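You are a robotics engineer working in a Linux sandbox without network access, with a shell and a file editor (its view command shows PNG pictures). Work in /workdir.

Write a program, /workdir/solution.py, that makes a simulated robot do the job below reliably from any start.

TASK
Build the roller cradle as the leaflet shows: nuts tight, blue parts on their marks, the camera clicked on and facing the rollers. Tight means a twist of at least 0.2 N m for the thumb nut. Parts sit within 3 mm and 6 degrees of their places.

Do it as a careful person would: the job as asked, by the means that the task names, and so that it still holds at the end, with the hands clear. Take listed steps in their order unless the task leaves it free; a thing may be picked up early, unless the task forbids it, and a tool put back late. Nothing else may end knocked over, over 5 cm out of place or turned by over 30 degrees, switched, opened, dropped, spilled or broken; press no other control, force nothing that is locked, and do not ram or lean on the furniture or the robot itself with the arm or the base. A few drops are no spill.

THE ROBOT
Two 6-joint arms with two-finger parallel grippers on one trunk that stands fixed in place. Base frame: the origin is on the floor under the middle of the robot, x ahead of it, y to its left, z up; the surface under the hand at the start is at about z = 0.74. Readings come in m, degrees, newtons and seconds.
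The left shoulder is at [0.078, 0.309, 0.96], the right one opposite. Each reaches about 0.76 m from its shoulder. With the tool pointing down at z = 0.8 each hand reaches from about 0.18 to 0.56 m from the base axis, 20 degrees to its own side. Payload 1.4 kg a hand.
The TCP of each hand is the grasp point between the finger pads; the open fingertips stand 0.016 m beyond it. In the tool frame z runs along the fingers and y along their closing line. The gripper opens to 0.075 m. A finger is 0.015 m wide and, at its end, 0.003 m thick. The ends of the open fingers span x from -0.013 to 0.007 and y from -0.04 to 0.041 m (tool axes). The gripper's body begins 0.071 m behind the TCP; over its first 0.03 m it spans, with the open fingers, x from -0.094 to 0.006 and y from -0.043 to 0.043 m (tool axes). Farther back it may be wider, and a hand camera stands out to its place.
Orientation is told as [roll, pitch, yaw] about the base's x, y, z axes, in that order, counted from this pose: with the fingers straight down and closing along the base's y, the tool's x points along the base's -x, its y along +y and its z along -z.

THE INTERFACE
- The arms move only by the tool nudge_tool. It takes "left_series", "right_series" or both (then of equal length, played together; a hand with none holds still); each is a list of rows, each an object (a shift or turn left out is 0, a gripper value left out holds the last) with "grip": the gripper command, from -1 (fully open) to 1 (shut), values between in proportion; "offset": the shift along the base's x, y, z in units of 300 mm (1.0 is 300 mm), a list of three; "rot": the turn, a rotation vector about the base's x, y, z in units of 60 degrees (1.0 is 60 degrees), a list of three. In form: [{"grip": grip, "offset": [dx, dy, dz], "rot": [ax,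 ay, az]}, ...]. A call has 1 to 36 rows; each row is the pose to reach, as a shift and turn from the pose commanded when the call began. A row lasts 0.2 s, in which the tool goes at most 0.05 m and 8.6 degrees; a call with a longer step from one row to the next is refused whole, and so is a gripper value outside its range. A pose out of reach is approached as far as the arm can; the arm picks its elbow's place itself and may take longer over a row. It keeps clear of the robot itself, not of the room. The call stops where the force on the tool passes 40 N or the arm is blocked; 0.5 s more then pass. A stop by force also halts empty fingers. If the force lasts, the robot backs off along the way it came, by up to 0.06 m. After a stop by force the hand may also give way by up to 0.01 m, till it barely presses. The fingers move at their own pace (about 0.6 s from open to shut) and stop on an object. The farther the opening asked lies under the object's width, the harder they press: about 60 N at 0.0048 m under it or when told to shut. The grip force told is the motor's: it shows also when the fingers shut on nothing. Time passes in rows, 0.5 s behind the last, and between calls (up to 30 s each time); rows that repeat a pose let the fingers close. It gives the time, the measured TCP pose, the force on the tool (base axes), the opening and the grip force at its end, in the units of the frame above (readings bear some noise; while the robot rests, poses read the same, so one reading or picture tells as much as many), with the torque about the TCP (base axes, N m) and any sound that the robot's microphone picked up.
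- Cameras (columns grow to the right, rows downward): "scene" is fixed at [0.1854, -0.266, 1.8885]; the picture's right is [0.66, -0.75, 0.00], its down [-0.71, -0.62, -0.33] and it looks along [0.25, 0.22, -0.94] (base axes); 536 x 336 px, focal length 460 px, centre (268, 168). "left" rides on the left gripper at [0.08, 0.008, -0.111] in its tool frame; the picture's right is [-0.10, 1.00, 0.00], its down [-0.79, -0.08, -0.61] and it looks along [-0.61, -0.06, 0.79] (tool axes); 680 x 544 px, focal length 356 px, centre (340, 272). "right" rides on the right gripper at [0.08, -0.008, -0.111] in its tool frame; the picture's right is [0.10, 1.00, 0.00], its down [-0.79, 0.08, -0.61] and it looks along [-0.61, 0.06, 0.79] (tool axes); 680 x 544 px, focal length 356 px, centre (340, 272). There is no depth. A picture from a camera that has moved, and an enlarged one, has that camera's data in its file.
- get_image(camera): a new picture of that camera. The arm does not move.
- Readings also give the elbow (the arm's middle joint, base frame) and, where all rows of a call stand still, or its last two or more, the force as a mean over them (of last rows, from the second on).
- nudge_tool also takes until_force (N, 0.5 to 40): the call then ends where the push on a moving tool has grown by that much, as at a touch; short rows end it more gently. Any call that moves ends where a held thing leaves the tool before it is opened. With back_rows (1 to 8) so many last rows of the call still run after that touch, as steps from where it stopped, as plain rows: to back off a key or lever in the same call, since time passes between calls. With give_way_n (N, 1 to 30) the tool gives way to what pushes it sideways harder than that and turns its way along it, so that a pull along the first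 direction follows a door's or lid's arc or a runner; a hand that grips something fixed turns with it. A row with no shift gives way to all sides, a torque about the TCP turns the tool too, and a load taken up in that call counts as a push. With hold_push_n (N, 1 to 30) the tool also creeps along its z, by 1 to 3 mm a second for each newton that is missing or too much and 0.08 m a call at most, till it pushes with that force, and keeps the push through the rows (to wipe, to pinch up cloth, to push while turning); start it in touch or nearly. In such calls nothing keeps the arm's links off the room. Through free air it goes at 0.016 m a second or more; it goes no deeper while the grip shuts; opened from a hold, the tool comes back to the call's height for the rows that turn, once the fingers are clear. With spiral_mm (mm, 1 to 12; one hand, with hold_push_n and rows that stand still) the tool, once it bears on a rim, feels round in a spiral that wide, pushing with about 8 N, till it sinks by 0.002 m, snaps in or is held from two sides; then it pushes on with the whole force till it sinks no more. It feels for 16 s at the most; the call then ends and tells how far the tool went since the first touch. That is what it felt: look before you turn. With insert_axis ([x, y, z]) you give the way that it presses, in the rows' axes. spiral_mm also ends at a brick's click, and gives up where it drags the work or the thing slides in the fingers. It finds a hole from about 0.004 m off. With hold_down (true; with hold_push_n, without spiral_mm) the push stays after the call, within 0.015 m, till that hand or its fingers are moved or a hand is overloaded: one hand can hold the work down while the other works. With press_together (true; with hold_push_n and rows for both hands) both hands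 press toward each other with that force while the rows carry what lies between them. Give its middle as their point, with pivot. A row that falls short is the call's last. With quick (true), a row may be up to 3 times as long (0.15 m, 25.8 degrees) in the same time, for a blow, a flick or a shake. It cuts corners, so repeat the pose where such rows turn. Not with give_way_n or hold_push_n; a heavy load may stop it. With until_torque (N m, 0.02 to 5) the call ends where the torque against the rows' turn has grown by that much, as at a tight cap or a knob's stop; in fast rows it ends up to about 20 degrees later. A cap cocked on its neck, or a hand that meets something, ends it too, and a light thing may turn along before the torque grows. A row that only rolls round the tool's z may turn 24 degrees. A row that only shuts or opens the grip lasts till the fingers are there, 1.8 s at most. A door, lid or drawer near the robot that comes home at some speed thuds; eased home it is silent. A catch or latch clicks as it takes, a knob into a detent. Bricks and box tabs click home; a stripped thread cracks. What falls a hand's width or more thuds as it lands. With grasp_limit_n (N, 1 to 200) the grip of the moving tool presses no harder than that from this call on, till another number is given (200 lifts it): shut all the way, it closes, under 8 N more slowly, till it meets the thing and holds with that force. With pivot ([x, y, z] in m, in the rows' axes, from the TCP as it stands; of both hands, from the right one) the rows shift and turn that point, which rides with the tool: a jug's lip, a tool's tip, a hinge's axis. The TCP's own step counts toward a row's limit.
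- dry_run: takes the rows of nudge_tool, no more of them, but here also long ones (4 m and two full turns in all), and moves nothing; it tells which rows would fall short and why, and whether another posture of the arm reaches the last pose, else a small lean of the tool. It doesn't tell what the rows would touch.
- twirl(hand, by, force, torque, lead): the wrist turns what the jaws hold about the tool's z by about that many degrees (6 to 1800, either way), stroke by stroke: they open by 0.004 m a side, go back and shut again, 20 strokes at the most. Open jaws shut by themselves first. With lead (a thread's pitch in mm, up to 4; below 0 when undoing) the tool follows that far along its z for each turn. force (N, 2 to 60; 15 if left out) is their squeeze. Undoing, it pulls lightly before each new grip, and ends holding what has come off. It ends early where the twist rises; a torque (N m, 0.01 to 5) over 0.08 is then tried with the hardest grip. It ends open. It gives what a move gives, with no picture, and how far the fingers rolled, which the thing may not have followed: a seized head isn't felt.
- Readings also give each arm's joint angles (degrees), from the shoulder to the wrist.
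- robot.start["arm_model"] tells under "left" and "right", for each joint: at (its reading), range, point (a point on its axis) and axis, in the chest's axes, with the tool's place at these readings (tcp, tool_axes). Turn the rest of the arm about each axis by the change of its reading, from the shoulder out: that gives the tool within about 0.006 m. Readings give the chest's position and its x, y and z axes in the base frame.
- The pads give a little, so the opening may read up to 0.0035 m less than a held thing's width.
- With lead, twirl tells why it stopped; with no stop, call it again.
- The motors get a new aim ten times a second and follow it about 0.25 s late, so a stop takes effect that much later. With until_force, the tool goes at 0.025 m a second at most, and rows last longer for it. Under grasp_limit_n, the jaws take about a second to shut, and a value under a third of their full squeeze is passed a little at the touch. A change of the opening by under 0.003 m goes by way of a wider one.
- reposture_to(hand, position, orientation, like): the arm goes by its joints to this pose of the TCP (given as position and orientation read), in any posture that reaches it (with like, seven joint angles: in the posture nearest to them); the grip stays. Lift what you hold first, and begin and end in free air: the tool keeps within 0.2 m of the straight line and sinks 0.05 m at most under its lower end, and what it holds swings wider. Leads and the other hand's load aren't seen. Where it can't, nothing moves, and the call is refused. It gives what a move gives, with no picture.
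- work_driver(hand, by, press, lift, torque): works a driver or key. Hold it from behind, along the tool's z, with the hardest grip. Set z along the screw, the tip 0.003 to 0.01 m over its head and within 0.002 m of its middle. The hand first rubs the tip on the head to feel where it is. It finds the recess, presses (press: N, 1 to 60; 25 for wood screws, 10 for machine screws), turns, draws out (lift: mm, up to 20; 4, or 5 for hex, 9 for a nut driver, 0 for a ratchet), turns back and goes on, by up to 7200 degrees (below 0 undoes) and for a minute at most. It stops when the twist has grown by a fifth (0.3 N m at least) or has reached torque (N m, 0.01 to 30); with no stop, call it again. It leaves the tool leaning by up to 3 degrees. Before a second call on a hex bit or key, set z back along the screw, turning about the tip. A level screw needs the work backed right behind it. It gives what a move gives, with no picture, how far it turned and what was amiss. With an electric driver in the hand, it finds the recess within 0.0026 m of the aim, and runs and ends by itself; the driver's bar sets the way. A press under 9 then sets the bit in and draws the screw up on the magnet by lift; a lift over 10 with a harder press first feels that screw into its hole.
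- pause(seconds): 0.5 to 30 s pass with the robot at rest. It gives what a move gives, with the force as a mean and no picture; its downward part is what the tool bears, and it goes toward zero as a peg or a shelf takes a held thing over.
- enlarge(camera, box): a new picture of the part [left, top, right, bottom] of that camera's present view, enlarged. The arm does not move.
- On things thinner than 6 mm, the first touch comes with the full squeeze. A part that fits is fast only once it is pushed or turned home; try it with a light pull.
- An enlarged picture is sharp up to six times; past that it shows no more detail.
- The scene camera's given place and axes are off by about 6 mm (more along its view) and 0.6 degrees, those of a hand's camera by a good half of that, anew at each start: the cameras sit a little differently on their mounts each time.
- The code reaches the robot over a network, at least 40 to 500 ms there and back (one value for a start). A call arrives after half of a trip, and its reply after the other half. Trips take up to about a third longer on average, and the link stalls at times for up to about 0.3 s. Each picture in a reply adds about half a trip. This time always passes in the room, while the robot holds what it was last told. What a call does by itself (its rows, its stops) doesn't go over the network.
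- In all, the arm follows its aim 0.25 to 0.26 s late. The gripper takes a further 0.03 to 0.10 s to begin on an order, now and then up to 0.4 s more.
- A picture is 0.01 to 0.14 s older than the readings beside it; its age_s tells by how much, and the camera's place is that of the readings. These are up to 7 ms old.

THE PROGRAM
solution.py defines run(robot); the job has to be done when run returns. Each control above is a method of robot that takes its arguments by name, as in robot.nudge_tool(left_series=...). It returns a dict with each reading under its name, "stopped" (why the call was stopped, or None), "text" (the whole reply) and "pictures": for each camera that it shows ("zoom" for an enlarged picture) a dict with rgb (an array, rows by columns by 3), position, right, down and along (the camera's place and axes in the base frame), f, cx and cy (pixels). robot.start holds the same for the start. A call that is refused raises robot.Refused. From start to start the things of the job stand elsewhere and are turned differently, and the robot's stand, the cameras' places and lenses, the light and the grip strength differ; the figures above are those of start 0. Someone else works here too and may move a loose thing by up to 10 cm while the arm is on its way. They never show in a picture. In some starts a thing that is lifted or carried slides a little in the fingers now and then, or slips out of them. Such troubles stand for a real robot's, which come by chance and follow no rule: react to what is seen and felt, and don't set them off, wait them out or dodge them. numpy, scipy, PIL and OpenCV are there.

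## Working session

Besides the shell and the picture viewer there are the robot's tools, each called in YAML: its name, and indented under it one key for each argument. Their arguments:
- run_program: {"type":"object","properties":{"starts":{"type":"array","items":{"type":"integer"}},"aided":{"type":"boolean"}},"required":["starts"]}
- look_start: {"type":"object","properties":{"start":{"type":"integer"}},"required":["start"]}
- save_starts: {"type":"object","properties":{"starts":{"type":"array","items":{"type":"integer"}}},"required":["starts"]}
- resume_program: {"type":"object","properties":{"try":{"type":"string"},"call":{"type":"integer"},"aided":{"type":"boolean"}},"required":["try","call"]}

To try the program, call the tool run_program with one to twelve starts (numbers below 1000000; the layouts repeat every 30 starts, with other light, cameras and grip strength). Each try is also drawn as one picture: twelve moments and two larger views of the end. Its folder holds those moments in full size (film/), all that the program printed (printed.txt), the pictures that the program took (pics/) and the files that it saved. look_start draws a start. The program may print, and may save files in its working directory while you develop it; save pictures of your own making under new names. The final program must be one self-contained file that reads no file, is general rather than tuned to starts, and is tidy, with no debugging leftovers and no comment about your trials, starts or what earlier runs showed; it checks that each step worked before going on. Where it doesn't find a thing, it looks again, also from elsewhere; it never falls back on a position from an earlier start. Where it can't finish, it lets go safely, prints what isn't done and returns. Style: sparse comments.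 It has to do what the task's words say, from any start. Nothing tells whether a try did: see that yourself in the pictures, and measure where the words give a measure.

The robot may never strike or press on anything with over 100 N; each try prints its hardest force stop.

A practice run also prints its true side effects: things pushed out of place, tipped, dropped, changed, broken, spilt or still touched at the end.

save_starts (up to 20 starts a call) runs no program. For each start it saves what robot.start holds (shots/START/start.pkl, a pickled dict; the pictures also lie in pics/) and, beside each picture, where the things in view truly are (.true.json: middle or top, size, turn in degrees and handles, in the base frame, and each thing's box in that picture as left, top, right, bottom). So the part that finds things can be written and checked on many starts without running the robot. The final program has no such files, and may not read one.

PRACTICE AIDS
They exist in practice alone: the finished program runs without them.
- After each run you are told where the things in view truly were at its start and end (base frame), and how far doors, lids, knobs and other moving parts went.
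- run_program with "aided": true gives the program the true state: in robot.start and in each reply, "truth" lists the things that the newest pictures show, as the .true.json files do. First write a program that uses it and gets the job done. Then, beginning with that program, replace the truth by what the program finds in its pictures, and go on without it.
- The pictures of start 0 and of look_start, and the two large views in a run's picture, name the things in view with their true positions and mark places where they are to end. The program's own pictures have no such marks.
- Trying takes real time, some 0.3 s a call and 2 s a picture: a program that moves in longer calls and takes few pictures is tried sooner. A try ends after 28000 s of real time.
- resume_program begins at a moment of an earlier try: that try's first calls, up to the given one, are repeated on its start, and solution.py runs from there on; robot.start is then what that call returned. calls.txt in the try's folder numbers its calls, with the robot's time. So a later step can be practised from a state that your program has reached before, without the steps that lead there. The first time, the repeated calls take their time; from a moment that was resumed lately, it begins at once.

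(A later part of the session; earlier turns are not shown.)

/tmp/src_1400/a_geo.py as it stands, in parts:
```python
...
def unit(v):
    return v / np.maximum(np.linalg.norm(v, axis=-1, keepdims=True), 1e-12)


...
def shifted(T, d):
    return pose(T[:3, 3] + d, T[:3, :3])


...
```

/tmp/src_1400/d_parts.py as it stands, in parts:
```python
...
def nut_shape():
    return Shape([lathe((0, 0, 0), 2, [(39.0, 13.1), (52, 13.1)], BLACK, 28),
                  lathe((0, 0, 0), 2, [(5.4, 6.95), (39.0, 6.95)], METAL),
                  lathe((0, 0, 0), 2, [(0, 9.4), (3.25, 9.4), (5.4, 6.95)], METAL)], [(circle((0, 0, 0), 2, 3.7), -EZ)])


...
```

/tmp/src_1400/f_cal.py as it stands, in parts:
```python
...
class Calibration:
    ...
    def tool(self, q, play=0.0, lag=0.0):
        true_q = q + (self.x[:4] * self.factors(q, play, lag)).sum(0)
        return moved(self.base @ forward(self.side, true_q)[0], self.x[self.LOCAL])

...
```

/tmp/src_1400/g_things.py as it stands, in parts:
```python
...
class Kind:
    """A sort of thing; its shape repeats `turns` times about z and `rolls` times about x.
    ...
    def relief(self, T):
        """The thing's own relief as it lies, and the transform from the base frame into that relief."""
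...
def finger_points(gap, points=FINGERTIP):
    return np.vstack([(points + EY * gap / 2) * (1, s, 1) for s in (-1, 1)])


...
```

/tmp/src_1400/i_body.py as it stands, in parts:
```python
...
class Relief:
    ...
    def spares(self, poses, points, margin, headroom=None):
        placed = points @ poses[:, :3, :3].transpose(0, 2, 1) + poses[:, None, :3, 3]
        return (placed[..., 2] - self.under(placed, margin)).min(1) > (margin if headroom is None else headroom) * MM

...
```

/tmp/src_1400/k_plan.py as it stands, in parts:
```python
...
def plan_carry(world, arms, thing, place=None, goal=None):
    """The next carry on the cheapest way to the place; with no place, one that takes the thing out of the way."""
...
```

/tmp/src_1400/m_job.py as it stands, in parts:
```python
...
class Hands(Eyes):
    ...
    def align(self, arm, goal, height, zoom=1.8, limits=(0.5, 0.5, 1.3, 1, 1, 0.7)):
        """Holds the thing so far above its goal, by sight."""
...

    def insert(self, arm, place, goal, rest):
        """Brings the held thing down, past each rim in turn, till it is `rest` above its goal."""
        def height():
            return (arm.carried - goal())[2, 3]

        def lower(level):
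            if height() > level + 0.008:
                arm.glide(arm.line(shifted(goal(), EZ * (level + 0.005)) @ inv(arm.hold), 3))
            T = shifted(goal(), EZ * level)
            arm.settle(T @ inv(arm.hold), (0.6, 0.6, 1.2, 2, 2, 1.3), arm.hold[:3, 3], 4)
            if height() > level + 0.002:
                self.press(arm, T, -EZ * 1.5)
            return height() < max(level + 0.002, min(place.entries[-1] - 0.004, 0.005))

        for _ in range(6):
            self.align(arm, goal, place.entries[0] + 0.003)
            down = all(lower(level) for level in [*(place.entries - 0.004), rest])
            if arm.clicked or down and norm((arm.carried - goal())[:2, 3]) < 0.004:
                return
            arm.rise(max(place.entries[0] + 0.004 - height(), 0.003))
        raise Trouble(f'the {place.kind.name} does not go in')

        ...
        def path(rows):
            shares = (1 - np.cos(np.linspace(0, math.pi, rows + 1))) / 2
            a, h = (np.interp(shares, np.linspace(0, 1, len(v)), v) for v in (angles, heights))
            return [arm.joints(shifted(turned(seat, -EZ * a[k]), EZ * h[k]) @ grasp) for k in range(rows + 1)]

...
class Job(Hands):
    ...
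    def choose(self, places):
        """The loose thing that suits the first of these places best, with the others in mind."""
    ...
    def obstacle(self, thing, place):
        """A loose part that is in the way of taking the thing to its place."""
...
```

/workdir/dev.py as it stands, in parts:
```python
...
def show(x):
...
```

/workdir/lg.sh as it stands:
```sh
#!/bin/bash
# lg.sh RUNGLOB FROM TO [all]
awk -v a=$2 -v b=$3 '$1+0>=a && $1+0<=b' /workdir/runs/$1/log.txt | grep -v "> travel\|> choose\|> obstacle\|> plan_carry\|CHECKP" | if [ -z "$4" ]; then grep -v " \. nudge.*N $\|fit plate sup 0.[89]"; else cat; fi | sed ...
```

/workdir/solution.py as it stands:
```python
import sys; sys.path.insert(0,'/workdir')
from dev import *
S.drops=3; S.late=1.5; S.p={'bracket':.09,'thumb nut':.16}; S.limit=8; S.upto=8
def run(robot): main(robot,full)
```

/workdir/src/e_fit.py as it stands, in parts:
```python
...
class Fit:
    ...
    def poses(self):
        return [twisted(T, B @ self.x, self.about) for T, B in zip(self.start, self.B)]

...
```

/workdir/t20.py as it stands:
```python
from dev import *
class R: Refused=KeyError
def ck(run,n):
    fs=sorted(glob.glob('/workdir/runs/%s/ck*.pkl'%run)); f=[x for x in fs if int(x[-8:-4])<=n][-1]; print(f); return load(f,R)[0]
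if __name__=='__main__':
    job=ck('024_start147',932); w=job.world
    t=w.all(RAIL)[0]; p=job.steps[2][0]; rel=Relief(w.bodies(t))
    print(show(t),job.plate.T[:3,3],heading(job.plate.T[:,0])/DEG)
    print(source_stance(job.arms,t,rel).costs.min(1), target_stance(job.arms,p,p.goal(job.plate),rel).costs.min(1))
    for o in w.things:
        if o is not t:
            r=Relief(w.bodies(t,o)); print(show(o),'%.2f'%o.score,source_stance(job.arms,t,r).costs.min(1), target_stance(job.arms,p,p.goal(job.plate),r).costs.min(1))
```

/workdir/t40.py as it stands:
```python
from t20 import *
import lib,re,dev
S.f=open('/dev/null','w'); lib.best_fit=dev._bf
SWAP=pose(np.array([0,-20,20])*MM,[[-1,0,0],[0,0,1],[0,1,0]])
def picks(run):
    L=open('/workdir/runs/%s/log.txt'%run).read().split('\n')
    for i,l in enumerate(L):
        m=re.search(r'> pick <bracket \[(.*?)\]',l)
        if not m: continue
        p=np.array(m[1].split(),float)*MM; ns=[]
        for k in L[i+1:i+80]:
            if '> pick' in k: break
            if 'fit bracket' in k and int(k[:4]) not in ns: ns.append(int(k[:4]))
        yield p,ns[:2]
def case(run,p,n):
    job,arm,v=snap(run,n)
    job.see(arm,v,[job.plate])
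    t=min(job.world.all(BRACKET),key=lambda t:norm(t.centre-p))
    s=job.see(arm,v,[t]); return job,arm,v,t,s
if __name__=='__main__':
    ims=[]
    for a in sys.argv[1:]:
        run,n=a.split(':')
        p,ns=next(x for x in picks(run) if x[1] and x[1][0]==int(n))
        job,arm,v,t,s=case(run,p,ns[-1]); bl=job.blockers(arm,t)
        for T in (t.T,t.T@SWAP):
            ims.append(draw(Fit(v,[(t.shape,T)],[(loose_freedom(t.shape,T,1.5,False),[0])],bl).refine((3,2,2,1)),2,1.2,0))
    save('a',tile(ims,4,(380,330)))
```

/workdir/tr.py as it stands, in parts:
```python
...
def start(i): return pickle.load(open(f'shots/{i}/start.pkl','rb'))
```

View /workdir/v/a.png

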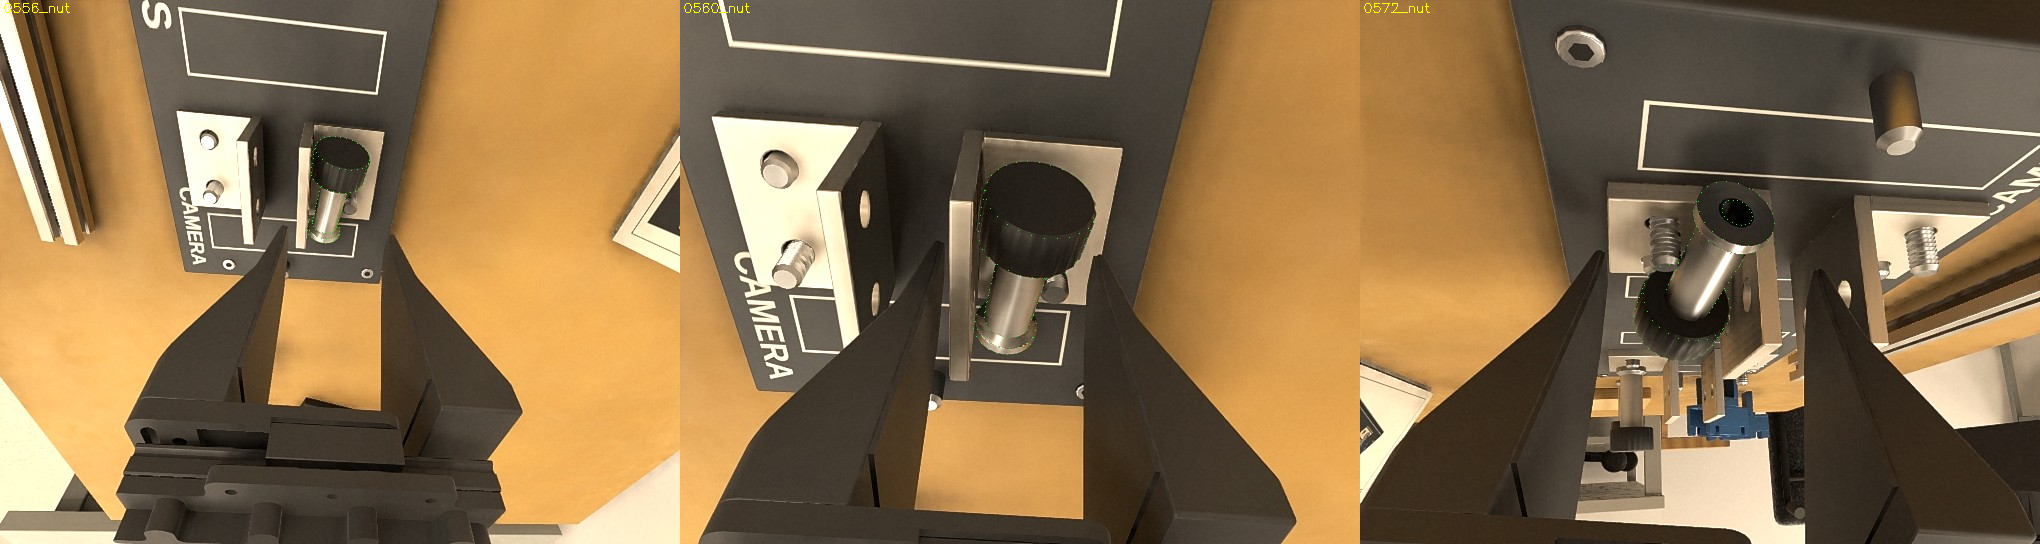

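```bash
cd /workdir; cat src/i_body.py; sed -n 1,175p src/k_plan.py; sed -n 1,145p src/g_things.py
```

```text
# ---------------------------------------------------------------- the robot's body

HAND = Shape(PALM.solids + [lathe((-44, 0, 0), 2, [(-205, 30), (-110, 30)], BLACK, 8),
                            box((68, 101), (-23, 23), (-137, -105), BLACK),
                            box((-16, 68), (-10, 10), (-128, -117), BLACK)], step=50)
LINK = Shape([lathe((0, 0, 0), 2, [(-45, 50), (300, 50)], BLACK, 8)], step=100)
KNUCKLE = Shape([box((-100, 45), (-50, 50), (-120, 35), BLACK)], step=100)
DECK = Shape([box((-100, 162), (-450, 450), (800, 860), BLACK)], step=500)


def finger_bodies(T, gap):
    return [(FINGERS[s], T @ pose(EY * s * gap / 2)) for s in (-1, 1)]


def arm_bodies(side, q, gap):
    T, joints = forward(side, q)
    pitches = q[1], q[1] + q[2] - FORE_BEND, q[1:4].sum()
    links = [pose(p, rot(EZ * q[0]) @ rot(EY * a)) for p, a in zip(joints[[0, 1, 3]], pitches)]
    return list(zip((LINK, LINK, KNUCKLE), links)) + [(HAND, T)] + finger_bodies(T, gap)


class Relief:
    """The heights of things, seen from above."""

    def __init__(self, bodies):
        corners = np.vstack([apply(T, shape.corners) for shape, T in bodies] + [GRID[150, 320]] * (not bodies))[:, :2]
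        self.low = corners.min(0) - 0.09
        self.heights = np.full(((corners.max(0) + 0.09 - self.low) / MM // 4 * 4).astype(int), TABLE_Z, np.float32)
        self.grown = {}
        for shape, T in bodies:
            for solid in shape.solids:
                self.add(solid, T)

    def add(self, solid, T):
        corners = (apply(T, solid.corners)[:, :2] - self.low) / MM
        (i, j), (k, m) = corners.min(0).astype(int), corners.max(0).astype(int) + 1
        normals = solid.planes[:, :3] @ T[:3, :3].T
        xy = (np.moveaxis(np.mgrid[i:k, j:m], 0, -1) + 0.5) * MM + self.low
        offsets = xy @ normals[:, :2].T + solid.planes[:, 3] - normals @ T[:3, 3]
        up = normals[:, 2] > 0.05
        top = (-offsets[..., up] / normals[up, 2]).min(-1)
        inside = (offsets + top[..., None] * normals[:, 2]).max(-1) < 0.2 * MM
        self.heights[i:k, j:m] = np.maximum(self.heights[i:k, j:m], np.where(inside, top, 0))

    def under(self, points, margin):
        """The greatest height within `margin` mm of each point."""
        step = 1 if margin < 4 else 2 if margin < 14 else 4
        if margin not in self.grown:
            coarse = cv2.dilate(self.heights, np.ones((step, step)), anchor=(0, 0))[::step, ::step]
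            disc = cv2.getStructuringElement(cv2.MORPH_ELLIPSE, (2 * int(margin / step) + 1,) * 2)
            self.grown[margin] = cv2.dilate(coarse, disc)
        grown = self.grown[margin]
        index = ((points[..., :2] - self.low) / (step * MM)).astype(int)
        return grown[index[..., 0].clip(0, grown.shape[0] - 1), index[..., 1].clip(0, grown.shape[1] - 1)]

    def spares(self, poses, points, margin, headroom=None):
        placed = points @ poses[:, :3, :3].transpose(0, 2, 1) + poses[:, None, :3, 3]
        return (placed[..., 2] - self.under(placed, margin)).min(1) > (margin if headroom is None else headroom) * MM

    def admits(self, poses, gap, extra=0):
        """For which tool poses the hand keeps off everything, with `extra` mm to spare."""
        ok = np.ones(len(poses), bool)
        for points, margin, headroom in ((finger_points(gap), 1 + extra, 1.5 + max(extra - 5, 0)),
                                         (HAND_POINTS, 7 + extra, None),
                                         (finger_points(gap, FINGER_ROOT), 3 + extra, None),
                                         (WRIST_POINTS, 48 + extra, None)):
            ok[ok] = self.spares(poses[ok], points, margin, headroom)
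        return ok


FINGER_ROOT = cloud(FINGERS[1].solids[1:], 11)
HAND_CORNERS = np.vstack([s.corners for s in HAND.solids[:3]])
HAND_POINTS = cloud(HAND.solids, 18)
WRIST_POINTS = np.array([(-44, 0, -170), (-44, 0, -240)]) * MM
LINE_OF_SIGHT = np.linspace((80, 0, -111), (10, 0, 8), 8) * MM


# ---------------------------------------------------------------- planning grasps and ways

# room beside each open finger, further margin (mm), cost
ROOMINESS = [(3.5, 0, 2.5), (5, 2, 0.8), (8, 5, 0)]
REGRASP, LAST_RESORT = 3.5, 30


def lean_of(T):
    return np.arctan2(-T[..., 2, 0], -T[..., 2, 2])


def strain(arm, poses, least_bend=20):
    """The cost of holding the tool at these poses; infinite if out of reach or against the robot's deck."""
    q, room = arm.cal.room(poses)
    cost = (2 * ramp(room, 12 * DEG, 3 * DEG) + 14 * ramp(q[:, 2], 58 * DEG, 20 * DEG) ** 2
            + 2 * ramp(np.abs(q[:, 4]), 45 * DEG, 80 * DEG))
    ok = (room > 3 * DEG) & (q[:, 2] > least_bend * DEG) & (q[:, 2] < 160 * DEG) & (np.abs(q[:, 0]) < 95 * DEG)
    near = ok & (poses[:, 0, 3] < 0.42)
    hand = hand_points(arm.side, q[near], HAND_CORNERS)
    from_base = np.linalg.norm((hand - ARM_BASE[arm.side])[..., :2], axis=-1)
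    ok[near] = ~((DECK.distance(hand) < 0.01) | (from_base < 0.07)).any(1)
    cost[near] += 5 * (DECK.distance(hand_points(arm.side, q[near], LINE_OF_SIGHT)) < 0.015).any(1)
    return np.where(ok, cost, np.inf)


class Stance:
    """A thing at one pose, and what each of its grasps costs there for each arm.

    twist: the fingers come at it askew by this yaw and roll, and turn it as they shut.
    sweep: through so many twins it is to be turned on.
    """

    def __init__(self, arms, kind, T, relief, lift=0.0, twist=(0, 0), sweep=0, grasps=None):
        self.kind, self.T = kind, T
        self.grasps, self.widths, costs = grasps or kind.grasps
        self.poses = poses = (T @ kind.twins)[:, None] @ self.grasps
        skew = norm(twist)
        if skew:
            pads = poses[..., :3, :3] @ TIP
            poses[..., :3, :3] = rot(EZ * twist[0]) @ poses[..., :3, :3] @ rot(EX * twist[1])
            poses[..., :3, 3] += pads - poses[..., :3, :3] @ TIP
            costs = costs + skew / (5 * DEG) + LAST_RESORT * (self.widths > 26 * MM)
        twin, grasp = np.nonzero((np.abs(poses[..., 2, 1]) < 0.26) & (np.abs(lean_of(poses) - 8 * DEG) < 66 * DEG))
        poses = poses[twin, grasp]
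        strains = [[strain(arm, pose(EZ * h) @ poses, 26 if lift else 20) for h in {0, lift}] for arm in arms]
        cost = (np.max(strains, axis=1)
                + ((lean_of(poses) - 15 * DEG) / (35 * DEG)) ** 2 + 8 * np.abs(poses[:, 2, 1]) + costs[grasp] / 2)
        tightness, opening = np.full(len(poses), np.inf), np.zeros(len(poses))
        own, centred = kind.relief(T)
        for width in np.unique(self.widths):
            i = np.flatnonzero((self.widths[grasp] == width) & np.isfinite(cost).any(0))
            width = (width + 0.04 * math.sin(skew)) / math.cos(skew)
            i = i[own.spares(centred @ poses[i], HAND_POINTS, 5)]
            for spare, extra, penalty in ROOMINESS:
                gap = min(width + 2 * spare * MM, OPEN)
                i = i[relief.admits(poses[i], gap, extra)]
                i = i[relief.spares(poses[i], finger_points(width), 1, 1.5 + 0.4 * extra)]
                passing = i[own.spares(centred @ poses[i], finger_points(max(gap - extra * MM, width + 7 * MM)), 1)]
                tightness[passing], opening[passing] = penalty, gap
        self.table = np.full((len(arms),) + self.poses.shape[:2], np.inf)
        self.table[:, twin, grasp] = cost + tightness
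        self.table = np.max([np.roll(self.table, k, 1) for k in range(sweep + 1)], axis=0)
        self.openings = np.zeros(self.poses.shape[:2])
        self.openings[twin, grasp] = opening
        self.costs = self.table.min(1)

    def join(self, other, penalty):
        self.table = np.hstack([self.table, other.table + penalty])
        self.poses, self.openings = np.vstack([self.poses, other.poses]), np.vstack([self.openings, other.openings])
        self.costs = self.table.min(1)

    def chosen(self, a, g):
        """The thing's pose as this arm's grasp takes it, the tool's pose and the opening of the fingers."""
        k, twins = self.table[a, :, g].argmin(), self.kind.twins
        return self.T @ twins[k % len(twins)], self.poses[k, g], self.openings[k, g]


class Carry:
    """One taking up and setting down."""

    def __init__(self, arms, source, target):
        total = source.costs + target.costs
        a, g = np.unravel_index(total.argmin(), total.shape)
        self.arm, self.cost, self.end = arms[a], total[a, g], target.T
        self.grasp, self.width = source.grasps[g], source.widths[g]
        self.start, tool, self.opening = source.chosen(a, g)
        self.approach = inv(self.start) @ tool


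def free_spots(world, relief):
    bare = cv2.morphologyEx(world.bare, cv2.MORPH_CLOSE, np.ones((21, 21)))
    free = world.table & bare & (relief.under(GRID, 4) < TABLE_Z + MM)
    room = cv2.distanceTransform(free, cv2.DIST_L2, 5) * CELL
    merit = np.minimum(room, 0.075) - 0.03 * np.abs(GRID[..., 1]) - 0.1 * np.abs(GRID[..., 0] - 0.38)
    merit[(room < 0.04) | (GRID[..., 0] > 0.56) | (np.abs(GRID[..., 1]) > 0.52)] = -1
    merit[cv2.erode(world.table, np.ones((45, 45))) == 0] = -1
    spots = []
    while len(spots) < 9 and merit.max() > 0:
        spots.append(GRID[np.unravel_index(merit.argmax(), merit.shape)])
        merit[np.linalg.norm(GRID - spots[-1], axis=-1) < 0.09] = -1
    return spots


def stopovers(world, arms, kind, relief, rests, grasps=None):
    """Stances on free places of the table."""
    stances = []
    for spot, rest in itertools.product(free_spots(world, relief), rests):
        for yaw in np.arange(0, 360 / kind.repeats(rest) - 1, 30) * DEG:
            T = standing(*spot, yaw) @ rest
            skin = apply(T, kind.shape.skin[0])
            if relief.under(skin, 12).max() < TABLE_Z + MM and world.table[cell_of(skin)].all():
                stances.append(Stance(arms, kind, T, relief, 0.02, grasps=grasps))
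    return stances


def source_stance(arms, thing, relief):
    kind = thing.kind
    stance = Stance(arms, kind, thing.T, relief)
    for way, penalty in zip(np.eye(2), (LAST_RESORT * kind.axle.any(), LAST_RESORT)):
        if stance.costs.min() > 4 + penalty:
            for angle in (-36, -24, -12, 12, 24, 36):
                stance.join(Stance(arms, kind, thing.T, relief, twist=way * angle * DEG), penalty)
    return stance


def target_stance(arms, place, goal, relief, grasps=None):
    sweep = 5 if place.kind is NUT else 0
    stance = Stance(arms, place.kind, goal, relief, place.entries[0] + 0.008, sweep=sweep, grasps=grasps)
    stance.costs *= 3 if place.kind is NUT else 1.5
    return stance


def short_of(T, thing):
    """The hand can't turn an upside-down thing all the way to pose T; from here it settles as the fingers open."""
    up = T[:3, :3] @ thing.T[2, :3]
    tilt = np.interp(up[2], (-0.7, 0, 1), (45, 18, 0)) * DEG
    T = turned(T, unit(np.cross(up, EZ)) * tilt, apply(T, thing.shape.centre))
    return shifted(T, EZ * (TABLE_Z - apply(T, thing.shape.corners)[:, 2].min()))


def plan_carry(world, arms, thing, place=None, goal=None):
    """The next carry on the cheapest way to the place; with no place, one that takes the thing out of the way."""
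    kind, relief = thing.kind, Relief(world.bodies(thing))
    source = source_stance(arms, thing, relief)
    upright = (thing.T @ kind.twins)[:, 2, 2].max()
    rests = kind.rests[:1] if upright > 0.9 else kind.rests
    if place is None:
        stops = stopovers(world, arms, kind, Relief(world.bodies()), rests)
        carries = [Carry(arms, source, stop) for stop in stops if norm(stop.T[:3, 3] - thing.centre) > 0.12]
        return min((c for c in carries if np.isfinite(c.cost)), key=lambda c: c.cost, default=None)
    target = target_stance(arms, place, goal, relief)
    best = Carry(arms, source, target)
    regrasp = REGRASP * (3 if kind is ROLLER else 1)
    worthwhile = best.cost > source.costs.min() + target.costs.min() + regrasp
    stops = stopovers(world, arms, kind, relief, rests) if worthwhile else []
    if stops:
        taking, onward = np.array([s.costs for s in stops]), target.costs
        if upright < -0.5:
            stops = [Stance(arms, kind, short_of(s.T, thing), relief, 0.02) for s in stops]
        leaving = np.array([s.costs for s in stops])
        for _ in range(3):
            remaining = (taking + onward).min((1, 2)) + regrasp
            onward = np.minimum(onward, (leaving + remaining[:, None, None]).min(0))
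        totals = (leaving + source.costs).min((1, 2)) + remaining
        if totals.min() < best.cost:
            best = Carry(arms, source, stops[totals.argmin()])
    return best if np.isfinite(best.cost) else None


def plan_strokes(arms, relief, seat):
    """The arm and grasp that turn a knob farthest, where a stroke begins, and how far it goes."""
    plans = []
    for arm, lean in itertools.product(arms, range(-10, 60, 5)):


# ---------------------------------------------------------------- the kinds of things and the leaflet's plan

PAD, TIP = np.array([-2, 0, 8]) * MM, np.array([2, 0, 11.5]) * MM
OPEN = 75 * MM
THREAD, LEAD = 7.2 * MM, 1.25 * MM / math.tau
LIGHT_GRIP, WIDE_GRIP = 24.2 * MM, 39 * MM
TIGHT = 0.6  # N m at the motors; their friction takes up to 0.2 of it
DOWN = np.diag([-1.0, 1, -1])


class Kind:
    """A sort of thing; its shape repeats `turns` times about z and `rolls` times about x.

    pinches: (middle of the pads, closing axis, width, cost).
    """

    def __init__(self, name, shape, count=1, turns=1, rolls=1, pinches=()):
        self.name, self.shape, self.count, self.pinches = name, shape, count, pinches
        self.colour = shape.solids[0].colour
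        self.twins = np.array([turned(standing(0, 0, 0, math.tau * i / turns), EX * math.tau * k / rolls, shape.centre)
                               for i in range(turns) for k in range(rolls)])
        self.axle = EZ * (turns > 4) + EX * (rolls > 4)
        self.weight = sum(s.hull.volume * (20e3 if s.colour == METAL else 10e3) for s in shape.solids)
        self.looks, self.reliefs = {}, {}

    @cached_property
    def rests(self):
        """Poses in which it lies still on a level floor, the upright one first."""
        solids, corners, hull = self.shape.solids, self.shape.corners, self.shape.outer.hull
        middle = np.average([s.centre for s in solids], 0, [s.hull.volume for s in solids])
        found = []
        for down in [-EZ] + list(hull.equations[:, :3]) * bool(self.pinches):
            tipped = unit(circle(-EZ, 2, 0.1)) @ self.lying(down)[:3, :3]
            steady = ((corners - middle) @ tipped.T).max(0).min() > ((corners - middle) @ down).max() - 0.02 * MM
            if not found or steady and all((self.twins[:, :3, :3] @ down @ -T[2, :3]).max() < 0.93 for T in found):
                found.append(self.lying(down))
        return found[:1] + [T for T in found[1:] if self.low(T)]

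    @cached_property
    def props(self):
        """Poses in which it leans on something."""
        found, alike = list(self.rests), 0.98 if self.axle.any() else 0.87
        for down in unit(np.random.default_rng(0).normal(size=(300 * bool(self.pinches), 3))):
            if all((self.twins[:, :3, :3] @ down @ -T[2, :3]).max() < alike for T in found):
                found.append(self.lying(down))
        return [T for T in found[len(self.rests):] if self.low(T)]

    def low(self, T):
        return apply(T, self.shape.centre)[2] < 0.07

    def lying(self, down):
        axis = np.cross(down, -EZ)
        R = rot((unit(axis) if norm(axis) > 1e-6 else EX) * math.acos(np.clip(-down[2], -1, 1)))
        return pose(np.append(-(R @ self.shape.centre)[:2], (self.shape.corners @ down).max()), R)

    @cached_property
    def grasps(self):
        """Tool poses in the thing's frame, with their widths and costs."""
        found = []
        for middle, axis, width, cost in self.pinches:
            for y, pad in itertools.product((axis, -axis), (PAD, TIP)):
                z = -EZ if abs(y[2]) < 0.5 else EX
                for lean in range(-40, 61, 10) if self.axle @ axis else [*range(-180, 180, 5), -58, -53, 53, 58]:
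                    R = rot(y * -lean * DEG) @ np.array([np.cross(y, z), y, z]).T
                    found.append((pose(np.array(middle) * MM - R @ pad, R), width * MM, cost + 1.5 * (pad is TIP)))
        found = [g for g in found if self.shape.distance(apply(g[0], finger_points(g[1]))).min() > -0.4 * MM]
        return [np.array(c) for c in zip(*found)]

    def repeats(self, rest):
        return (self.twins[:, :3, :3] @ rest[2, :3] @ rest[2, :3] > 0.999).sum()

    def relief(self, T):
        """The thing's own relief as it lies, and the transform from the base frame into that relief."""
        level = T[:3, 0] if abs(T[2, 0]) < 0.7 else T[:3, 1]
        centred = inv(standing(T[0, 3], T[1, 3], T[2, 3] - 1, heading(level)))
        key = tuple(np.round(T[2, :3] * 30))
        if key not in self.reliefs:
            self.reliefs[key] = Relief([(self.shape, centred @ T)])
        return self.reliefs[key], centred

    def nearest_twin(self, T, like):
        twins = T @ self.twins
        T = twins[np.argmax((twins[:, :3, :3] * like[:3, :3]).sum((1, 2)))]
        axle = T[:3, :3] @ self.axle
        return turned(T, axle * (axle @ difference(like, T)[3:]))

    def angle(self, A, B):
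        return norm(difference(self.nearest_twin(A, B), B)[3:])

    def look(self, way):
        """Edges and skin that are seen from about this direction of the thing's frame."""
        key = tuple(np.round(unit(way) * 5).astype(int))
        if key not in self.looks:
            shape, eye = self.shape, self.shape.centre + unit(way) * 8 * self.shape.radius
            i, outline = shape.facing(np.eye(4), eye)
            weight = shape.length[i] * np.where(outline | (shape.kind[i] == Shape.HOLE), 1, 0.3)
            i = i[np.searchsorted(np.cumsum(weight), (np.arange(140) + 0.5) / 140 * weight.sum())]
            i = i[~shape.hides(np.eye(4), eye, shape.points[i] + unit(shape.n1[i] + shape.n2[i]) * 0.1 * MM)]
            self.looks[key] = (shape.points[i], shape.tangents[i], *shape.skin_in_sight(np.eye(4), eye))
        return self.looks[key]


def cloud(solids, step):
    return np.vstack([np.vstack([s.corners, s.skin(step * MM)[0]]) for s in solids])


FINGERTIP = cloud(FINGERS[1].solids[:1], 4)


def finger_points(gap, points=FINGERTIP):
    return np.vstack([(points + EY * gap / 2) * (1, s, 1) for s in (-1, 1)])


PLATE = Kind('plate', plate_shape(), turns=2)
LEAFLET = Kind('leaflet', leaflet_shape())
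BOARD = Kind('board', board_shape(), turns=4)
RACK = Kind('rack', rack_shape(), turns=2)
SLOTS = [pose((0, y * MM, 30.3 * MM)) for y in (-75, -25, 25, 75)]
WHEELS = [lathe(T[:3, 3] / MM, 0, [(-7, 18), (7, 18)], RED) for T in SLOTS]
FULL_RACK = Kind('rack', Shape(RACK.shape.solids + WHEELS, step=4), turns=2)
BRACKET = Kind('bracket', bracket_shape(), 4, pinches=[
    ((0, -17.95, 27), EY, 4.1, 0), *(((0, -17.95, z), EX, 50, cost) for z, cost in ((24, 0.6), (33, 2), (13, 4))),
    ((-19, -17.95, 34), EY, 4.1, 4), ((19, -17.95, 34), EY, 4.1, 4), ((0, 7, 2.05), EZ, 4.1, 0),
    *(((0, y, 2.05), EX, 50, 5) for y in (-7, 4, 13))])
OTHER_LEG = pose((0, -20 * MM, 20 * MM), [-EX, EZ, EY])
NUT = Kind('thumb nut', nut_shape(), 4, 24, pinches=[((0, 0, 46), EY, 26.2, 0), ((0, 0, 24), EY, 13.9, 2)])
RAIL = Kind('rail', rail_shape(), 1, 2, 4, [((x, 0, 12), EY, 20, (x / 30) ** 2) for x in range(-60, 61, 20)])
SADDLE = Kind('saddle', saddle_shape(), 2, 2, pinches=[
    ((0, 0, 38), EX, 25, 0), ((0, 0, 46), EX, 25, 2), ((0, 0, 11), EY, 36, 2), ((0, 28, 40), EX, 25, 4),
    ((10.5, 0, 42), EY, 70, 5)])
ROLLER = Kind('roller', roller_shape(), 4, 2, 24, [((0, 0, 17.5), EX, 15, 0.3), ((0, 0, 3), EY, 36, 0)])
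STOP = Kind('end stop', stop_shape(), pinches=[
    ((-5, 0, 78), EY, 35.7, 0), ((-2.7, 0, 83), EX, 18.2, 0), ((-5, 0, 50), EY, 35.7, 0.5), ((-5, 0, 45), EX, 13.6, 1),
    ((-1, 0, 88), EY, 35.7, 4)])
POST = Kind('camera post', post_shape(), 1, 2, pinches=[
    ((0, 0, z), axis, 17.8, (72 - z) / 50) for axis in (EX, EY) for z in (72, 48)])
CAMERA = Kind('camera', camera_shape(), pinches=[
    ((0, 0, 16), EY, 43.5, 0), ((4.5, 0, 16), EX, 34.7, 0.6), *(((s * 6, 0, 23), EY, 43.5, 4) for s in (-1, 1)),
    *(((0, s * 16, 23), EX, 25.6, 4) for s in (-1, 1)), ((0, 0, 14.85), EZ, 29.7, 2)])
PARTS = [RAIL, SADDLE, STOP, POST, ROLLER, CAMERA, NUT, BRACKET]
RIDERS = [SADDLE, STOP, POST, ROLLER, CAMERA]
```

```bash
cd /workdir; ./edit <<'E'
sub('src/k_plan.py','''            width = (width + 0.04 * math.sin(skew)) / math.cos(skew)
            i = i[own.spares(centred @ poses[i], HAND_POINTS, 5)]
''','''            shut, width = width, (width + 0.04 * math.sin(skew)) / math.cos(skew)
            for gap in np.arange(shut, width, 8 * MM):
                i = i[relief.spares(poses[i], finger_points(gap), 0, 0)]
            i = i[own.spares(centred @ poses[i], HAND_POINTS, 5)]
''')
sub('src/g_things.py','''NUT = Kind('thumb nut', nut_shape(), 4, 24, pinches=[((0, 0, 46), EY, 26.2, 0), ((0, 0, 24), EY, 13.9, 2)])''',
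'''NUT = Kind('thumb nut', nut_shape(), 4, 24, pinches=[
    ((0, 0, 46), EY, 26.2, 0), ((0, 0, 24), EY, 13.9, 2), ((0, 0, 26), EZ, 52, 20)])''')
E
cat t47.py; ls runs/041_start235/ck*|tail -5; cd /tmp/w; python3 /workdir/t47.py 041_start235:554 041_start235:565 041_start235:592
```

```text
from t40 import *
for a in sys.argv[1:]:
    run,n=a.split(':'); job=ck(run,int(n)); w=job.world
    un=next(filter(None, ([p for p in step if not p.thing] for step in job.steps)), []); place=un[0]; kind=place.kind
    th=job.choose(un); print(show(th),th.level,f1(th.T[2,:3],2),'%.2f'%th.score,'src',source_stance(job.arms,th,Relief(w.bodies(th))).costs.min(1)); chain=''
    for n in range(6):
        goal=place.goal(job.plate); c=plan_carry(w,job.arms,th,place,goal)
        if c is None: chain+='X'; break
        if c.end is goal: chain+='G(%.0f)'%c.cost; break
        th.T=c.end; th.level=True; th.T=w.settled(th)
        chain+='%d(%.0f)'%(np.argmax([((th.T@kind.twins)[:,2,:3]@r[2,:3]).max() for r in kind.rests]),c.cost)
    print(chain)
runs/041_start235/ck0467.pkl
runs/041_start235/ck0554.pkl
runs/041_start235/ck0565.pkl
runs/041_start235/ck0582.pkl
runs/041_start235/ck0592.pkl
/workdir/runs/041_start235/ck0554.pkl
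<thumb nut [669 222 766]> True [0.00 0.00 1.00] 0.78 src [0.5201    inf]
0(1)G(2)
/workdir/runs/041_start235/ck0565.pkl
<thumb nut [669 222 766]> True [0.00 0.00 1.00] 0.78 src [0.5201    inf]
0(1)G(0)
/workdir/runs/041_start235/ck0592.pkl
<thumb nut [669 222 766]> True [0.00 0.00 1.00] 0.78 src [0.5201    inf]
0(1)G(0)
```

```bash
cd /workdir; cat > t63.py <<'E'
from t40 import *
for n in (554,565,592):
    job=ck('041_start235',n); w=job.world
    un=next(filter(None, ([p for p in step if not p.thing] for step in job.steps)), []); place=un[0]
    th=job.choose(un); ob=job.obstacle(th,place); print(show(th),show(ob),f1(ob.T[:3,2],2),f1((inv(job.plate.T)@ob.T)[:3,3]*1e3))
    c=plan_carry(w,job.arms,ob); print(show(c), c and f1((c.start@c.approach)[:3,:3].T,2))
E
cd /tmp/w; python3 /workdir/t63.py
```

```text
/workdir/runs/041_start235/ck0554.pkl
<thumb nut [669 222 766]> <thumb nut [533 -162 767]> [0.10 0.96 0.24] [125.8 23.8 8.9]
<carry right 24.4 w52 o68 lean 1 to [355 -284 749]> [-0.99 0.11 -0.02 0.10 0.96 0.24 0.04 0.24 -0.97]
/workdir/runs/041_start235/ck0565.pkl
<thumb nut [669 222 766]> <thumb nut [533 -163 768]> [0.12 0.96 0.24] [126.5 23.4 10.1]
<carry right 24.2 w52 o68 lean 4 to [355 -284 749]> [-0.99 0.14 -0.07 0.12 0.96 0.24 0.10 0.23 -0.97]
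/workdir/runs/041_start235/ck0592.pkl
<thumb nut [669 222 766]> <thumb nut [533 -165 768]> [0.14 0.96 0.25] [128.5 22.6 9.9]
<carry right 24.4 w52 o68 lean 3 to [355 -284 749]> [-0.99 0.16 -0.05 0.14 0.96 0.25 0.09 0.24 -0.97]
```

```bash
cd /workdir; ./edit <<'E'
sub('src/m_job.py','''    def insert(self, arm, place, goal, rest):
        """Brings the held thing down, past each rim in turn, till it is `rest` above its goal."""
        def height():
''','''    def insert(self, arm, place, seen_goal, rest):
        """Brings the held thing down, past each rim in turn, till it is `rest` above its goal.

        The last tries aim nearer and farther, as a picture tells depth worst.
        """
        def goal():
            return shifted(seen_goal(), unit(-arm.tool[:3, 0] * FLAT) * aside * MM)

        def height():
''','''        for _ in range(6):
            self.align(arm, goal, place.entries[0] + 0.003)''','''        for aside in (0, 0, 0, 0, -2, 2):
            self.align(arm, goal, place.entries[0] + 0.003)''')
E
cat stubs.sh; ls runs/041_start241/ck*; grep -n "CHECKPOINT\|> advance" runs/041_start241/log.txt | awk -F: '{print $2}' | sed -n '8,24p'; python3 lint.py
```

```text
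#!/bin/bash
# stubs.sh RUN:CALL:UPTO ...
python3 - "$@" <<'P'
import sys
d={a.split(':')[0].split('start')[1]:('%s/ck%04d.pkl'%(a.split(':')[0],int(a.split(':')[1])),int(a.split(':')[2])) for a in sys.argv[1:]}
open('/workdir/solution.py','w').write("import sys; sys.path.insert(0,'/workdir')\nfrom dev import *\nCK,S.upto=%r[os.getcwd().split('start')[-1]]\nS.limit=7\ndef run(robot): main(robot,full,CK)\n"%d)
P
runs/041_start241/ck0065.pkl
runs/041_start241/ck0101.pkl
runs/041_start241/ck0122.pkl
runs/041_start241/ck0146.pkl
runs/041_start241/ck0153.pkl
runs/041_start241/ck0178.pkl
runs/041_start241/ck0214.pkl
runs/041_start241/ck0252.pkl
runs/041_start241/ck0373.pkl
runs/041_start241/ck0380.pkl
runs/041_start241/ck0400.pkl
runs/041_start241/ck0421.pkl
runs/041_start241/ck0461.pkl
runs/041_start241/ck0485.pkl
runs/041_start241/ck0516.pkl
runs/041_start241/ck0657.pkl
runs/041_start241/ck0660.pkl
runs/041_start241/ck0679.pkl
 146  305.5 > advance <at bracket [95 30]>
 153  325.3 CHECKPOINT 153
 153  325.3 > advance <at bracket [95 30]>
 178  386.3 CHECKPOINT 178
 178  386.3 > advance <at bracket [95 30]>
 214  439.1 CHECKPOINT 214
 214  439.1 > advance <at bracket [-95 -30]>
 252  537.4 CHECKPOINT 252
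 252  537.4 > advance <at bracket [-95 -30]>
 373  706.0 CHECKPOINT 373
 373  706.0 > advance <at bracket [-95 -30]>
 380  720.0 CHECKPOINT 380
 380  720.0 > advance <at bracket [-95 -30]>
 400  777.8 CHECKPOINT 400
 400  777.8 > advance <at bracket [-95 -30]>
 421  837.7 CHECKPOINT 421
 421  837.7 > advance <at bracket [-95 -30]>
always given plan_carry place
always given plan_carry goal
always given send opening
unused ['run']
longest [119, 120, 120, 120, 120, 120, 120, 120, 120, 120, 120, 120] over120 0
```

```bash
cd /workdir; grep -n "aside \* MM\|fit.change\|EZ, 52" src/*.py | cut -c1-150; ./stubs.sh 041_start241:516:5 041_start235:554:6; cat solution.py; cd /tmp/w; python3 - <<'E'
import sys; sys.path.insert(0,'/workdir')
from t40 import *
for r,n in (('041_start241',516),('041_start235',554)): print(sum(bool(p.thing) for p in ck(r,n).places))
E
```

```text
src/g_things.py:129:    ((0, 0, 46), EY, 26.2, 0), ((0, 0, 24), EY, 13.9, 2), ((0, 0, 26), EZ, 52, 20)])
src/l_eyes.py:102:        if shown > 0.85 * whole or fit.change() > 0.1 * DEG:
src/m_job.py:134:            return shifted(seen_goal(), unit(-arm.tool[:3, 0] * FLAT) * aside * MM)
src/m_job.py:418:                    arm = self.look_at(point + self.plate.T[:3, 0] * aside * MM, 0.25, roll)
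import sys; sys.path.insert(0,'/workdir')
from dev import *
CK,S.upto={'241': ('041_start241/ck0516.pkl', 5), '235': ('041_start235/ck0554.pkl', 6)}[os.getcwd().split('start')[-1]]
S.limit=7
def run(robot): main(robot,full,CK)
/workdir/runs/041_start241/ck0516.pkl
4
/workdir/runs/041_start235/ck0554.pkl
5
```

resume_program:
  try: "041_start241"
  call: 516

```text
start 241: the program ran to its end; ended at 1470 s after 184 calls; force stops 0; side effects: none; picture: runs/042_start241/film.png
truly, at the start (base frame, m): cradle bracket middle [0.435, 0.041, 0.76], turned -104.0 degrees; cradle bracket middle [0.583, 0.169, 0.76], turned -148.0 degrees; cradle bracket middle [0.561, -0.356, 0.76], turned -148.0 degrees; cradle bracket middle [0.633, -0.321, 0.76], turned -102.0 degrees; cradle rail middle [0.338, -0.166, 0.75], turned -98.0 degrees; roller saddle middle [0.69, 0.052, 0.767], turned 57.0 degrees; roller middle [0.433, -0.459, 0.77], turned -126.0 degrees; roller middle [0.473, -0.488, 0.77], turned -126.0 degrees; roller saddle middle [0.443, 0.125, 0.767], turned 159.0 degrees; roller middle [0.514, -0.518, 0.77], turned -126.0 degrees; roller middle [0.554, -0.548, 0.77], turned -126.0 degrees; end stop middle [0.479, 0.203, 0.79], turned -173.0 degrees; camera post middle [0.372, -0.383, 0.788], turned 20.0 degrees; thumb nut middle [0.693, 0.356, 0.766], turned -1.0 degrees; thumb nut middle [0.4, 0.318, 0.766], turned 58.0 degrees; thumb nut middle [0.543, -0.134, 0.778], turned -161.0 degrees
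truly, at the end (base frame, m): cradle bracket middle [0.58, -0.195, 0.772], turned -90.0 degrees; cradle bracket middle [0.519, -0.195, 0.772], turned 90.0 degrees; cradle bracket middle [0.519, -0.005, 0.772], turned 90.0 degrees; cradle bracket middle [0.581, -0.005, 0.772], turned -90.0 degrees; cradle rail middle [0.338, -0.166, 0.75], turned -98.0 degrees; roller saddle middle [0.69, 0.052, 0.767], turned 57.0 degrees; roller middle [0.433, -0.459, 0.77], turned -126.0 degrees; roller middle [0.473, -0.488, 0.77], turned -126.0 degrees; roller middle [0.514, -0.518, 0.77], turned -126.0 degrees; roller middle [0.554, -0.548, 0.77], turned -126.0 degrees; end stop middle [0.479, 0.203, 0.79], turned -173.0 degrees; camera post middle [0.372, -0.383, 0.788], turned 20.0 degrees; thumb nut middle [0.586, 0.008, 0.783], turned -11.0 degrees; thumb nut middle [0.4, 0.318, 0.766], turned 58.0 degrees; thumb nut middle [0.399, -0.274, 0.752], turned 37.0 degrees; thumb nut middle [0.728, 0.234, 0.766], turned 63.0 degrees
dev.Enough
[] calls 700 pics 17 t 1470 real 444 cpu 7 MB 165
```

resume_program:
  try: "041_start235"
  call: 554

```text
start 235: the program ran to its end; ended at 1589 s after 128 calls; force stops 0; side effects: none; picture: runs/043_start235/film.png
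truly, at the start (base frame, m): cradle bracket middle [0.305, 0.038, 0.76], turned -119.0 degrees; cradle bracket middle [0.434, 0.46, 0.76], turned -18.0 degrees; cradle bracket middle [0.676, -0.323, 0.76], turned 112.0 degrees; cradle bracket middle [0.621, -0.169, 0.76], turned 87.0 degrees; cradle rail middle [0.386, -0.045, 0.75], turned 84.0 degrees; roller saddle middle [0.448, 0.218, 0.767], turned -136.0 degrees; roller middle [0.528, -0.409, 0.77], turned -110.0 degrees; roller middle [0.576, -0.426, 0.77], turned -110.0 degrees; roller saddle middle [0.404, 0.33, 0.767], turned 91.0 degrees; roller middle [0.623, -0.443, 0.77], turned -110.0 degrees; roller middle [0.67, -0.46, 0.77], turned -110.0 degrees; end stop middle [0.285, 0.286, 0.79], turned -8.0 degrees; camera post middle [0.467, -0.32, 0.788], turned 176.0 degrees; thumb nut middle [0.662, 0.233, 0.766], turned -148.0 degrees; thumb nut middle [0.535, 0.22, 0.766], turned 71.0 degrees; thumb nut middle [0.472, -0.068, 0.778], turned -102.0 degrees
truly, at the end (base frame, m): cradle bracket middle [0.53, -0.145, 0.772], turned -91.0 degrees; cradle bracket middle [0.531, 0.045, 0.772], turned -89.0 degrees; cradle bracket middle [0.469, -0.145, 0.772], turned 90.0 degrees; cradle bracket middle [0.469, 0.045, 0.772], turned 90.0 degrees; cradle rail middle [0.386, -0.045, 0.75], turned 84.0 degrees; roller saddle middle [0.448, 0.218, 0.767], turned -136.0 degrees; roller middle [0.528, -0.409, 0.77], turned -110.0 degrees; roller middle [0.576, -0.426, 0.77], turned -110.0 degrees; roller saddle middle [0.404, 0.33, 0.767], turned 91.0 degrees; roller middle [0.623, -0.443, 0.77], turned -110.0 degrees; roller middle [0.67, -0.46, 0.77], turned -110.0 degrees; end stop middle [0.285,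 0.286, 0.79], turned -8.0 degrees; camera post middle [0.467, -0.32, 0.788], turned 176.0 degrees; thumb nut middle [0.662, 0.233, 0.766], turned -148.0 degrees; thumb nut middle [0.535, 0.22, 0.766], turned 71.0 degrees; thumb nut middle [0.536, -0.158, 0.783], turned 26.0 degrees
dev.Enough
[] calls 682 pics 20 t 1589 real 342 cpu 29 MB 369
```

```bash
cd /workdir; ./lg.sh 042_start241 530 575 | cut -c1-150 | head -30; ./lg.sh 043_start235 554 590 | cut -c1-150 | head -30; cp -r src /tmp/src_1620; cat build.sh; ./build.sh; wc solution.py; head -30 solution.py; grep -n "#" solution.py | grep -v -- '-----'
```

```text
 530 1024.8 fit nut sup 0.95 seen 66 d [-0.3 -0.3 -0.5 0.1 -0.6 -0.1] x2 0
 530 1024.8 > seat left <at thumb nut [-108 36]>
 530 1024.8 > bring left 0.025
 532 1030.8 fit nut sup 0.87 seen 62 d [-0.4 -0.1 0.1 0.1 0.7 0.3] x2 0
 533 1033.3 > insert left <at thumb nut [-108 36]> 0.0072
 533 1033.3 > align left 0.016
 534 1033.3 fit nut sup 0.83 seen 56 d [-0.2 0.0 -0.0 -0.0 -0.7 0.9] x2 1
 539 1040.1 settle 5 [0.8 -1.9 -10.0 -0.0 0.5 -0.1] -> [0.3 0.2 -0.4 0.0 0.1 0.0] 
 540 1040.1 fit nut sup 0.82 seen 45 d [-1.2 -0.2 0.2 0.0 0.5 0.4] x2 1
 541 1041.8 settle 1 [0.5 -0.4 -6.9 -0.0 0.0 0.1] -> [0.3 -0.3 0.1 0.0 -0.1 -0.1] 
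 543 1044.3 settle 2 [0.3 -0.3 -1.7 0.0 -0.1 -0.1] -> [0.5 -0.7 -0.6 -0.1 -0.2 -0.2] 
 544 1045.8 > stroke left -3
 545 1050.8 > let_go left 0.039
 548 1055.2 > advance <at thumb nut [-108 36]>
 548 1055.2 > screw <thumb nut [581 10 789]>
 550 1059.3 fit nut sup 0.82 seen 51 d [-0.9 -0.0 0.8 0.2 -1.0 -1.9] x2 1
 551 1061.1 settle 1 [-0.6 -2.1 -21.9 0.2 -0.1 0.0] -> [0.2 -1.3 -1.1 0.1 -0.9 -0.3] 
 552 1062.3 > stroke left
 554 1069.5 > stroke left
 556 1076.8 settle 1 [-2.5 -1.7 -3.6 0.2 0.1 -0.0] -> [-0.3 0.0 -0.6 0.2 0.1 0.2] 
 557 1078.0 > stroke left
 559 1085.2 > stroke left
 562 1093.7 settle 2 [-0.8 -1.2 -2.0 0.0 -0.1 0.2] -> [-0.5 0.1 -1.4 0.3 0.1 0.3] 
 563 1095.6 > stroke left
 565 1102.9 > stroke left
 567 1109.0 fit nut sup 0.89 seen 48 d [-1.2 -0.1 -0.1 0.4 -0.9 -0.2] x2 1
 571 1114.3 settle 4 [-1.6 -1.5 -3.0 0.3 -0.1 0.0] -> [-0.1 -0.4 -0.6 -0.1 0.1 0.1] 
 572 1116.0 > stroke left
 574 1123.1 > stroke left
 554 0.0 > advance <at thumb nut [108 36]>
 554 0.0 < choose <thumb nut [669 222 766]> 
 554 0.0 < obstacle <thumb nut [533 -162 767]> 
 554 0.0 < plan_carry <carry right 27.6 w52 o68 lean -4 to [355 -298 749]> cpu 11
 554 0.0 > pick <thumb nut [533 -162 767]> <carry right 27.6 w52 o68 lean -4 to [355 -298 749]>
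 556 1367.4 fit nut sup 0.83 seen 39 d [0.4 -0.5 -0.2 -0.6 -0.4 0.3] x2 0
 558 1369.9 settle 1 [-2.6 -0.6 -5.4 -0.2 0.6 0.1] -> [0.5 0.3 -1.3 -0.0 -0.3 0.1] 
 560 1371.7 fit nut sup 0.71 seen 42 d [-0.0 -0.0 0.7 -0.5 1.0 -1.4] x2 0
 561 1373.1 settle 1 [-0.3 0.8 -2.6 -0.5 0.4 -1.5] -> [0.4 0.2 -1.0 -0.2 -0.0 -0.3] 
 564 1376.6 fit nut sup 0.70 seen 59 d [-0.7 -0.2 0.2 -0.5 1.1 -0.2] x2 1
 564 1376.6 > set_down right
 564 1376.6 > bring right 0.015
 566 1382.1 fit nut sup 0.91 seen 56 d [-0.1 0.5 0.3 0.7 0.2 -0.5] x2 0
 568 1385.4 > press right
 569 1387.0 < press 0.001189 
 569 1387.0 > let_go right 0.068
 573 1390.9 fit nut sup 0.94 seen 63 d [-3.9 2.0 -0.0 -0.0 -0.0 1.2] x2 2
 573 1390.9 < advance cpu 13
 573 1390.9 > advance <at thumb nut [108 36]>
 573 1390.9 < choose <thumb nut [376 -288 752]> 
 573 1390.9 < plan_carry <carry right 9.4 w26 o36 lean -27 to [543 -170 756]> cpu 10
 573 1390.9 > pick <thumb nut [376 -288 752]> <carry right 9.4 w26 o36 lean -27 to [543 -170 756]>
 575 1407.4 fit nut sup 0.60 seen 66 d [-1.1 1.2 -0.1 0.0 -0.1 -1.7] x2 0
 576 1408.8 settle 0 [0.3 -0.5 -1.5 -0.1 -0.2 -0.1] -> [0.3 -0.5 -1.5 -0.1 -0.2 -0.1] 
 578 1410.4 fit nut sup 0.75 seen 69 d [0.5 -1.8 0.4 -0.1 -0.1 2.5] x2 1
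 580 1412.7 settle 2 [1.7 -1.3 -2.2 -0.2 -0.3 2.7] -> [-0.7 0.5 -0.2 0.1 0.1 0.0] 
 583 1415.5 fit nut sup 0.90 seen 57 d [-0.7 0.1 -1.5 -0.7 2.6 -0.8] x2 4
 583 1415.5 > seat right <at thumb nut [108 36]>
 583 1415.5 > bring right 0.025
 585 1422.4 fit nut sup 0.88 seen 53 d [0.2 0.2 -0.0 0.1 -0.5 0.2] x2 0
#!/bin/bash
cat /workdir/src/*.py > /workdir/solution.py; cp /workdir/solution.py /workdir/final_$(date +%H%M).py.bak
  2548  15779 126113 solution.py
"""Builds the roller cradle: finds the parts by their shapes, plans the grasps and seats each by sight and touch."""
import copy
import itertools
import math
from functools import cache, cached_property

import cv2
import numpy as np
from scipy.spatial import ConvexHull

MM = 0.001
DEG = math.pi / 180
TABLE_Z = 0.74
EX, EY, EZ = np.eye(3)


# ---------------------------------------------------------------- poses and pictures

def norm(v):
    return float(np.linalg.norm(v))


def unit(v):
    return v / np.maximum(np.linalg.norm(v, axis=-1, keepdims=True), 1e-12)


def rot(v):
    return cv2.Rodrigues(np.array(v, float))[0]


150:# swing, shoulder, elbow, wrist pitch, wrist yaw, roll
740:TIGHT = 0.6  # N m at the motors; their friction takes up to 0.2 of it
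1554:# room beside each open finger, further margin (mm), cost
```

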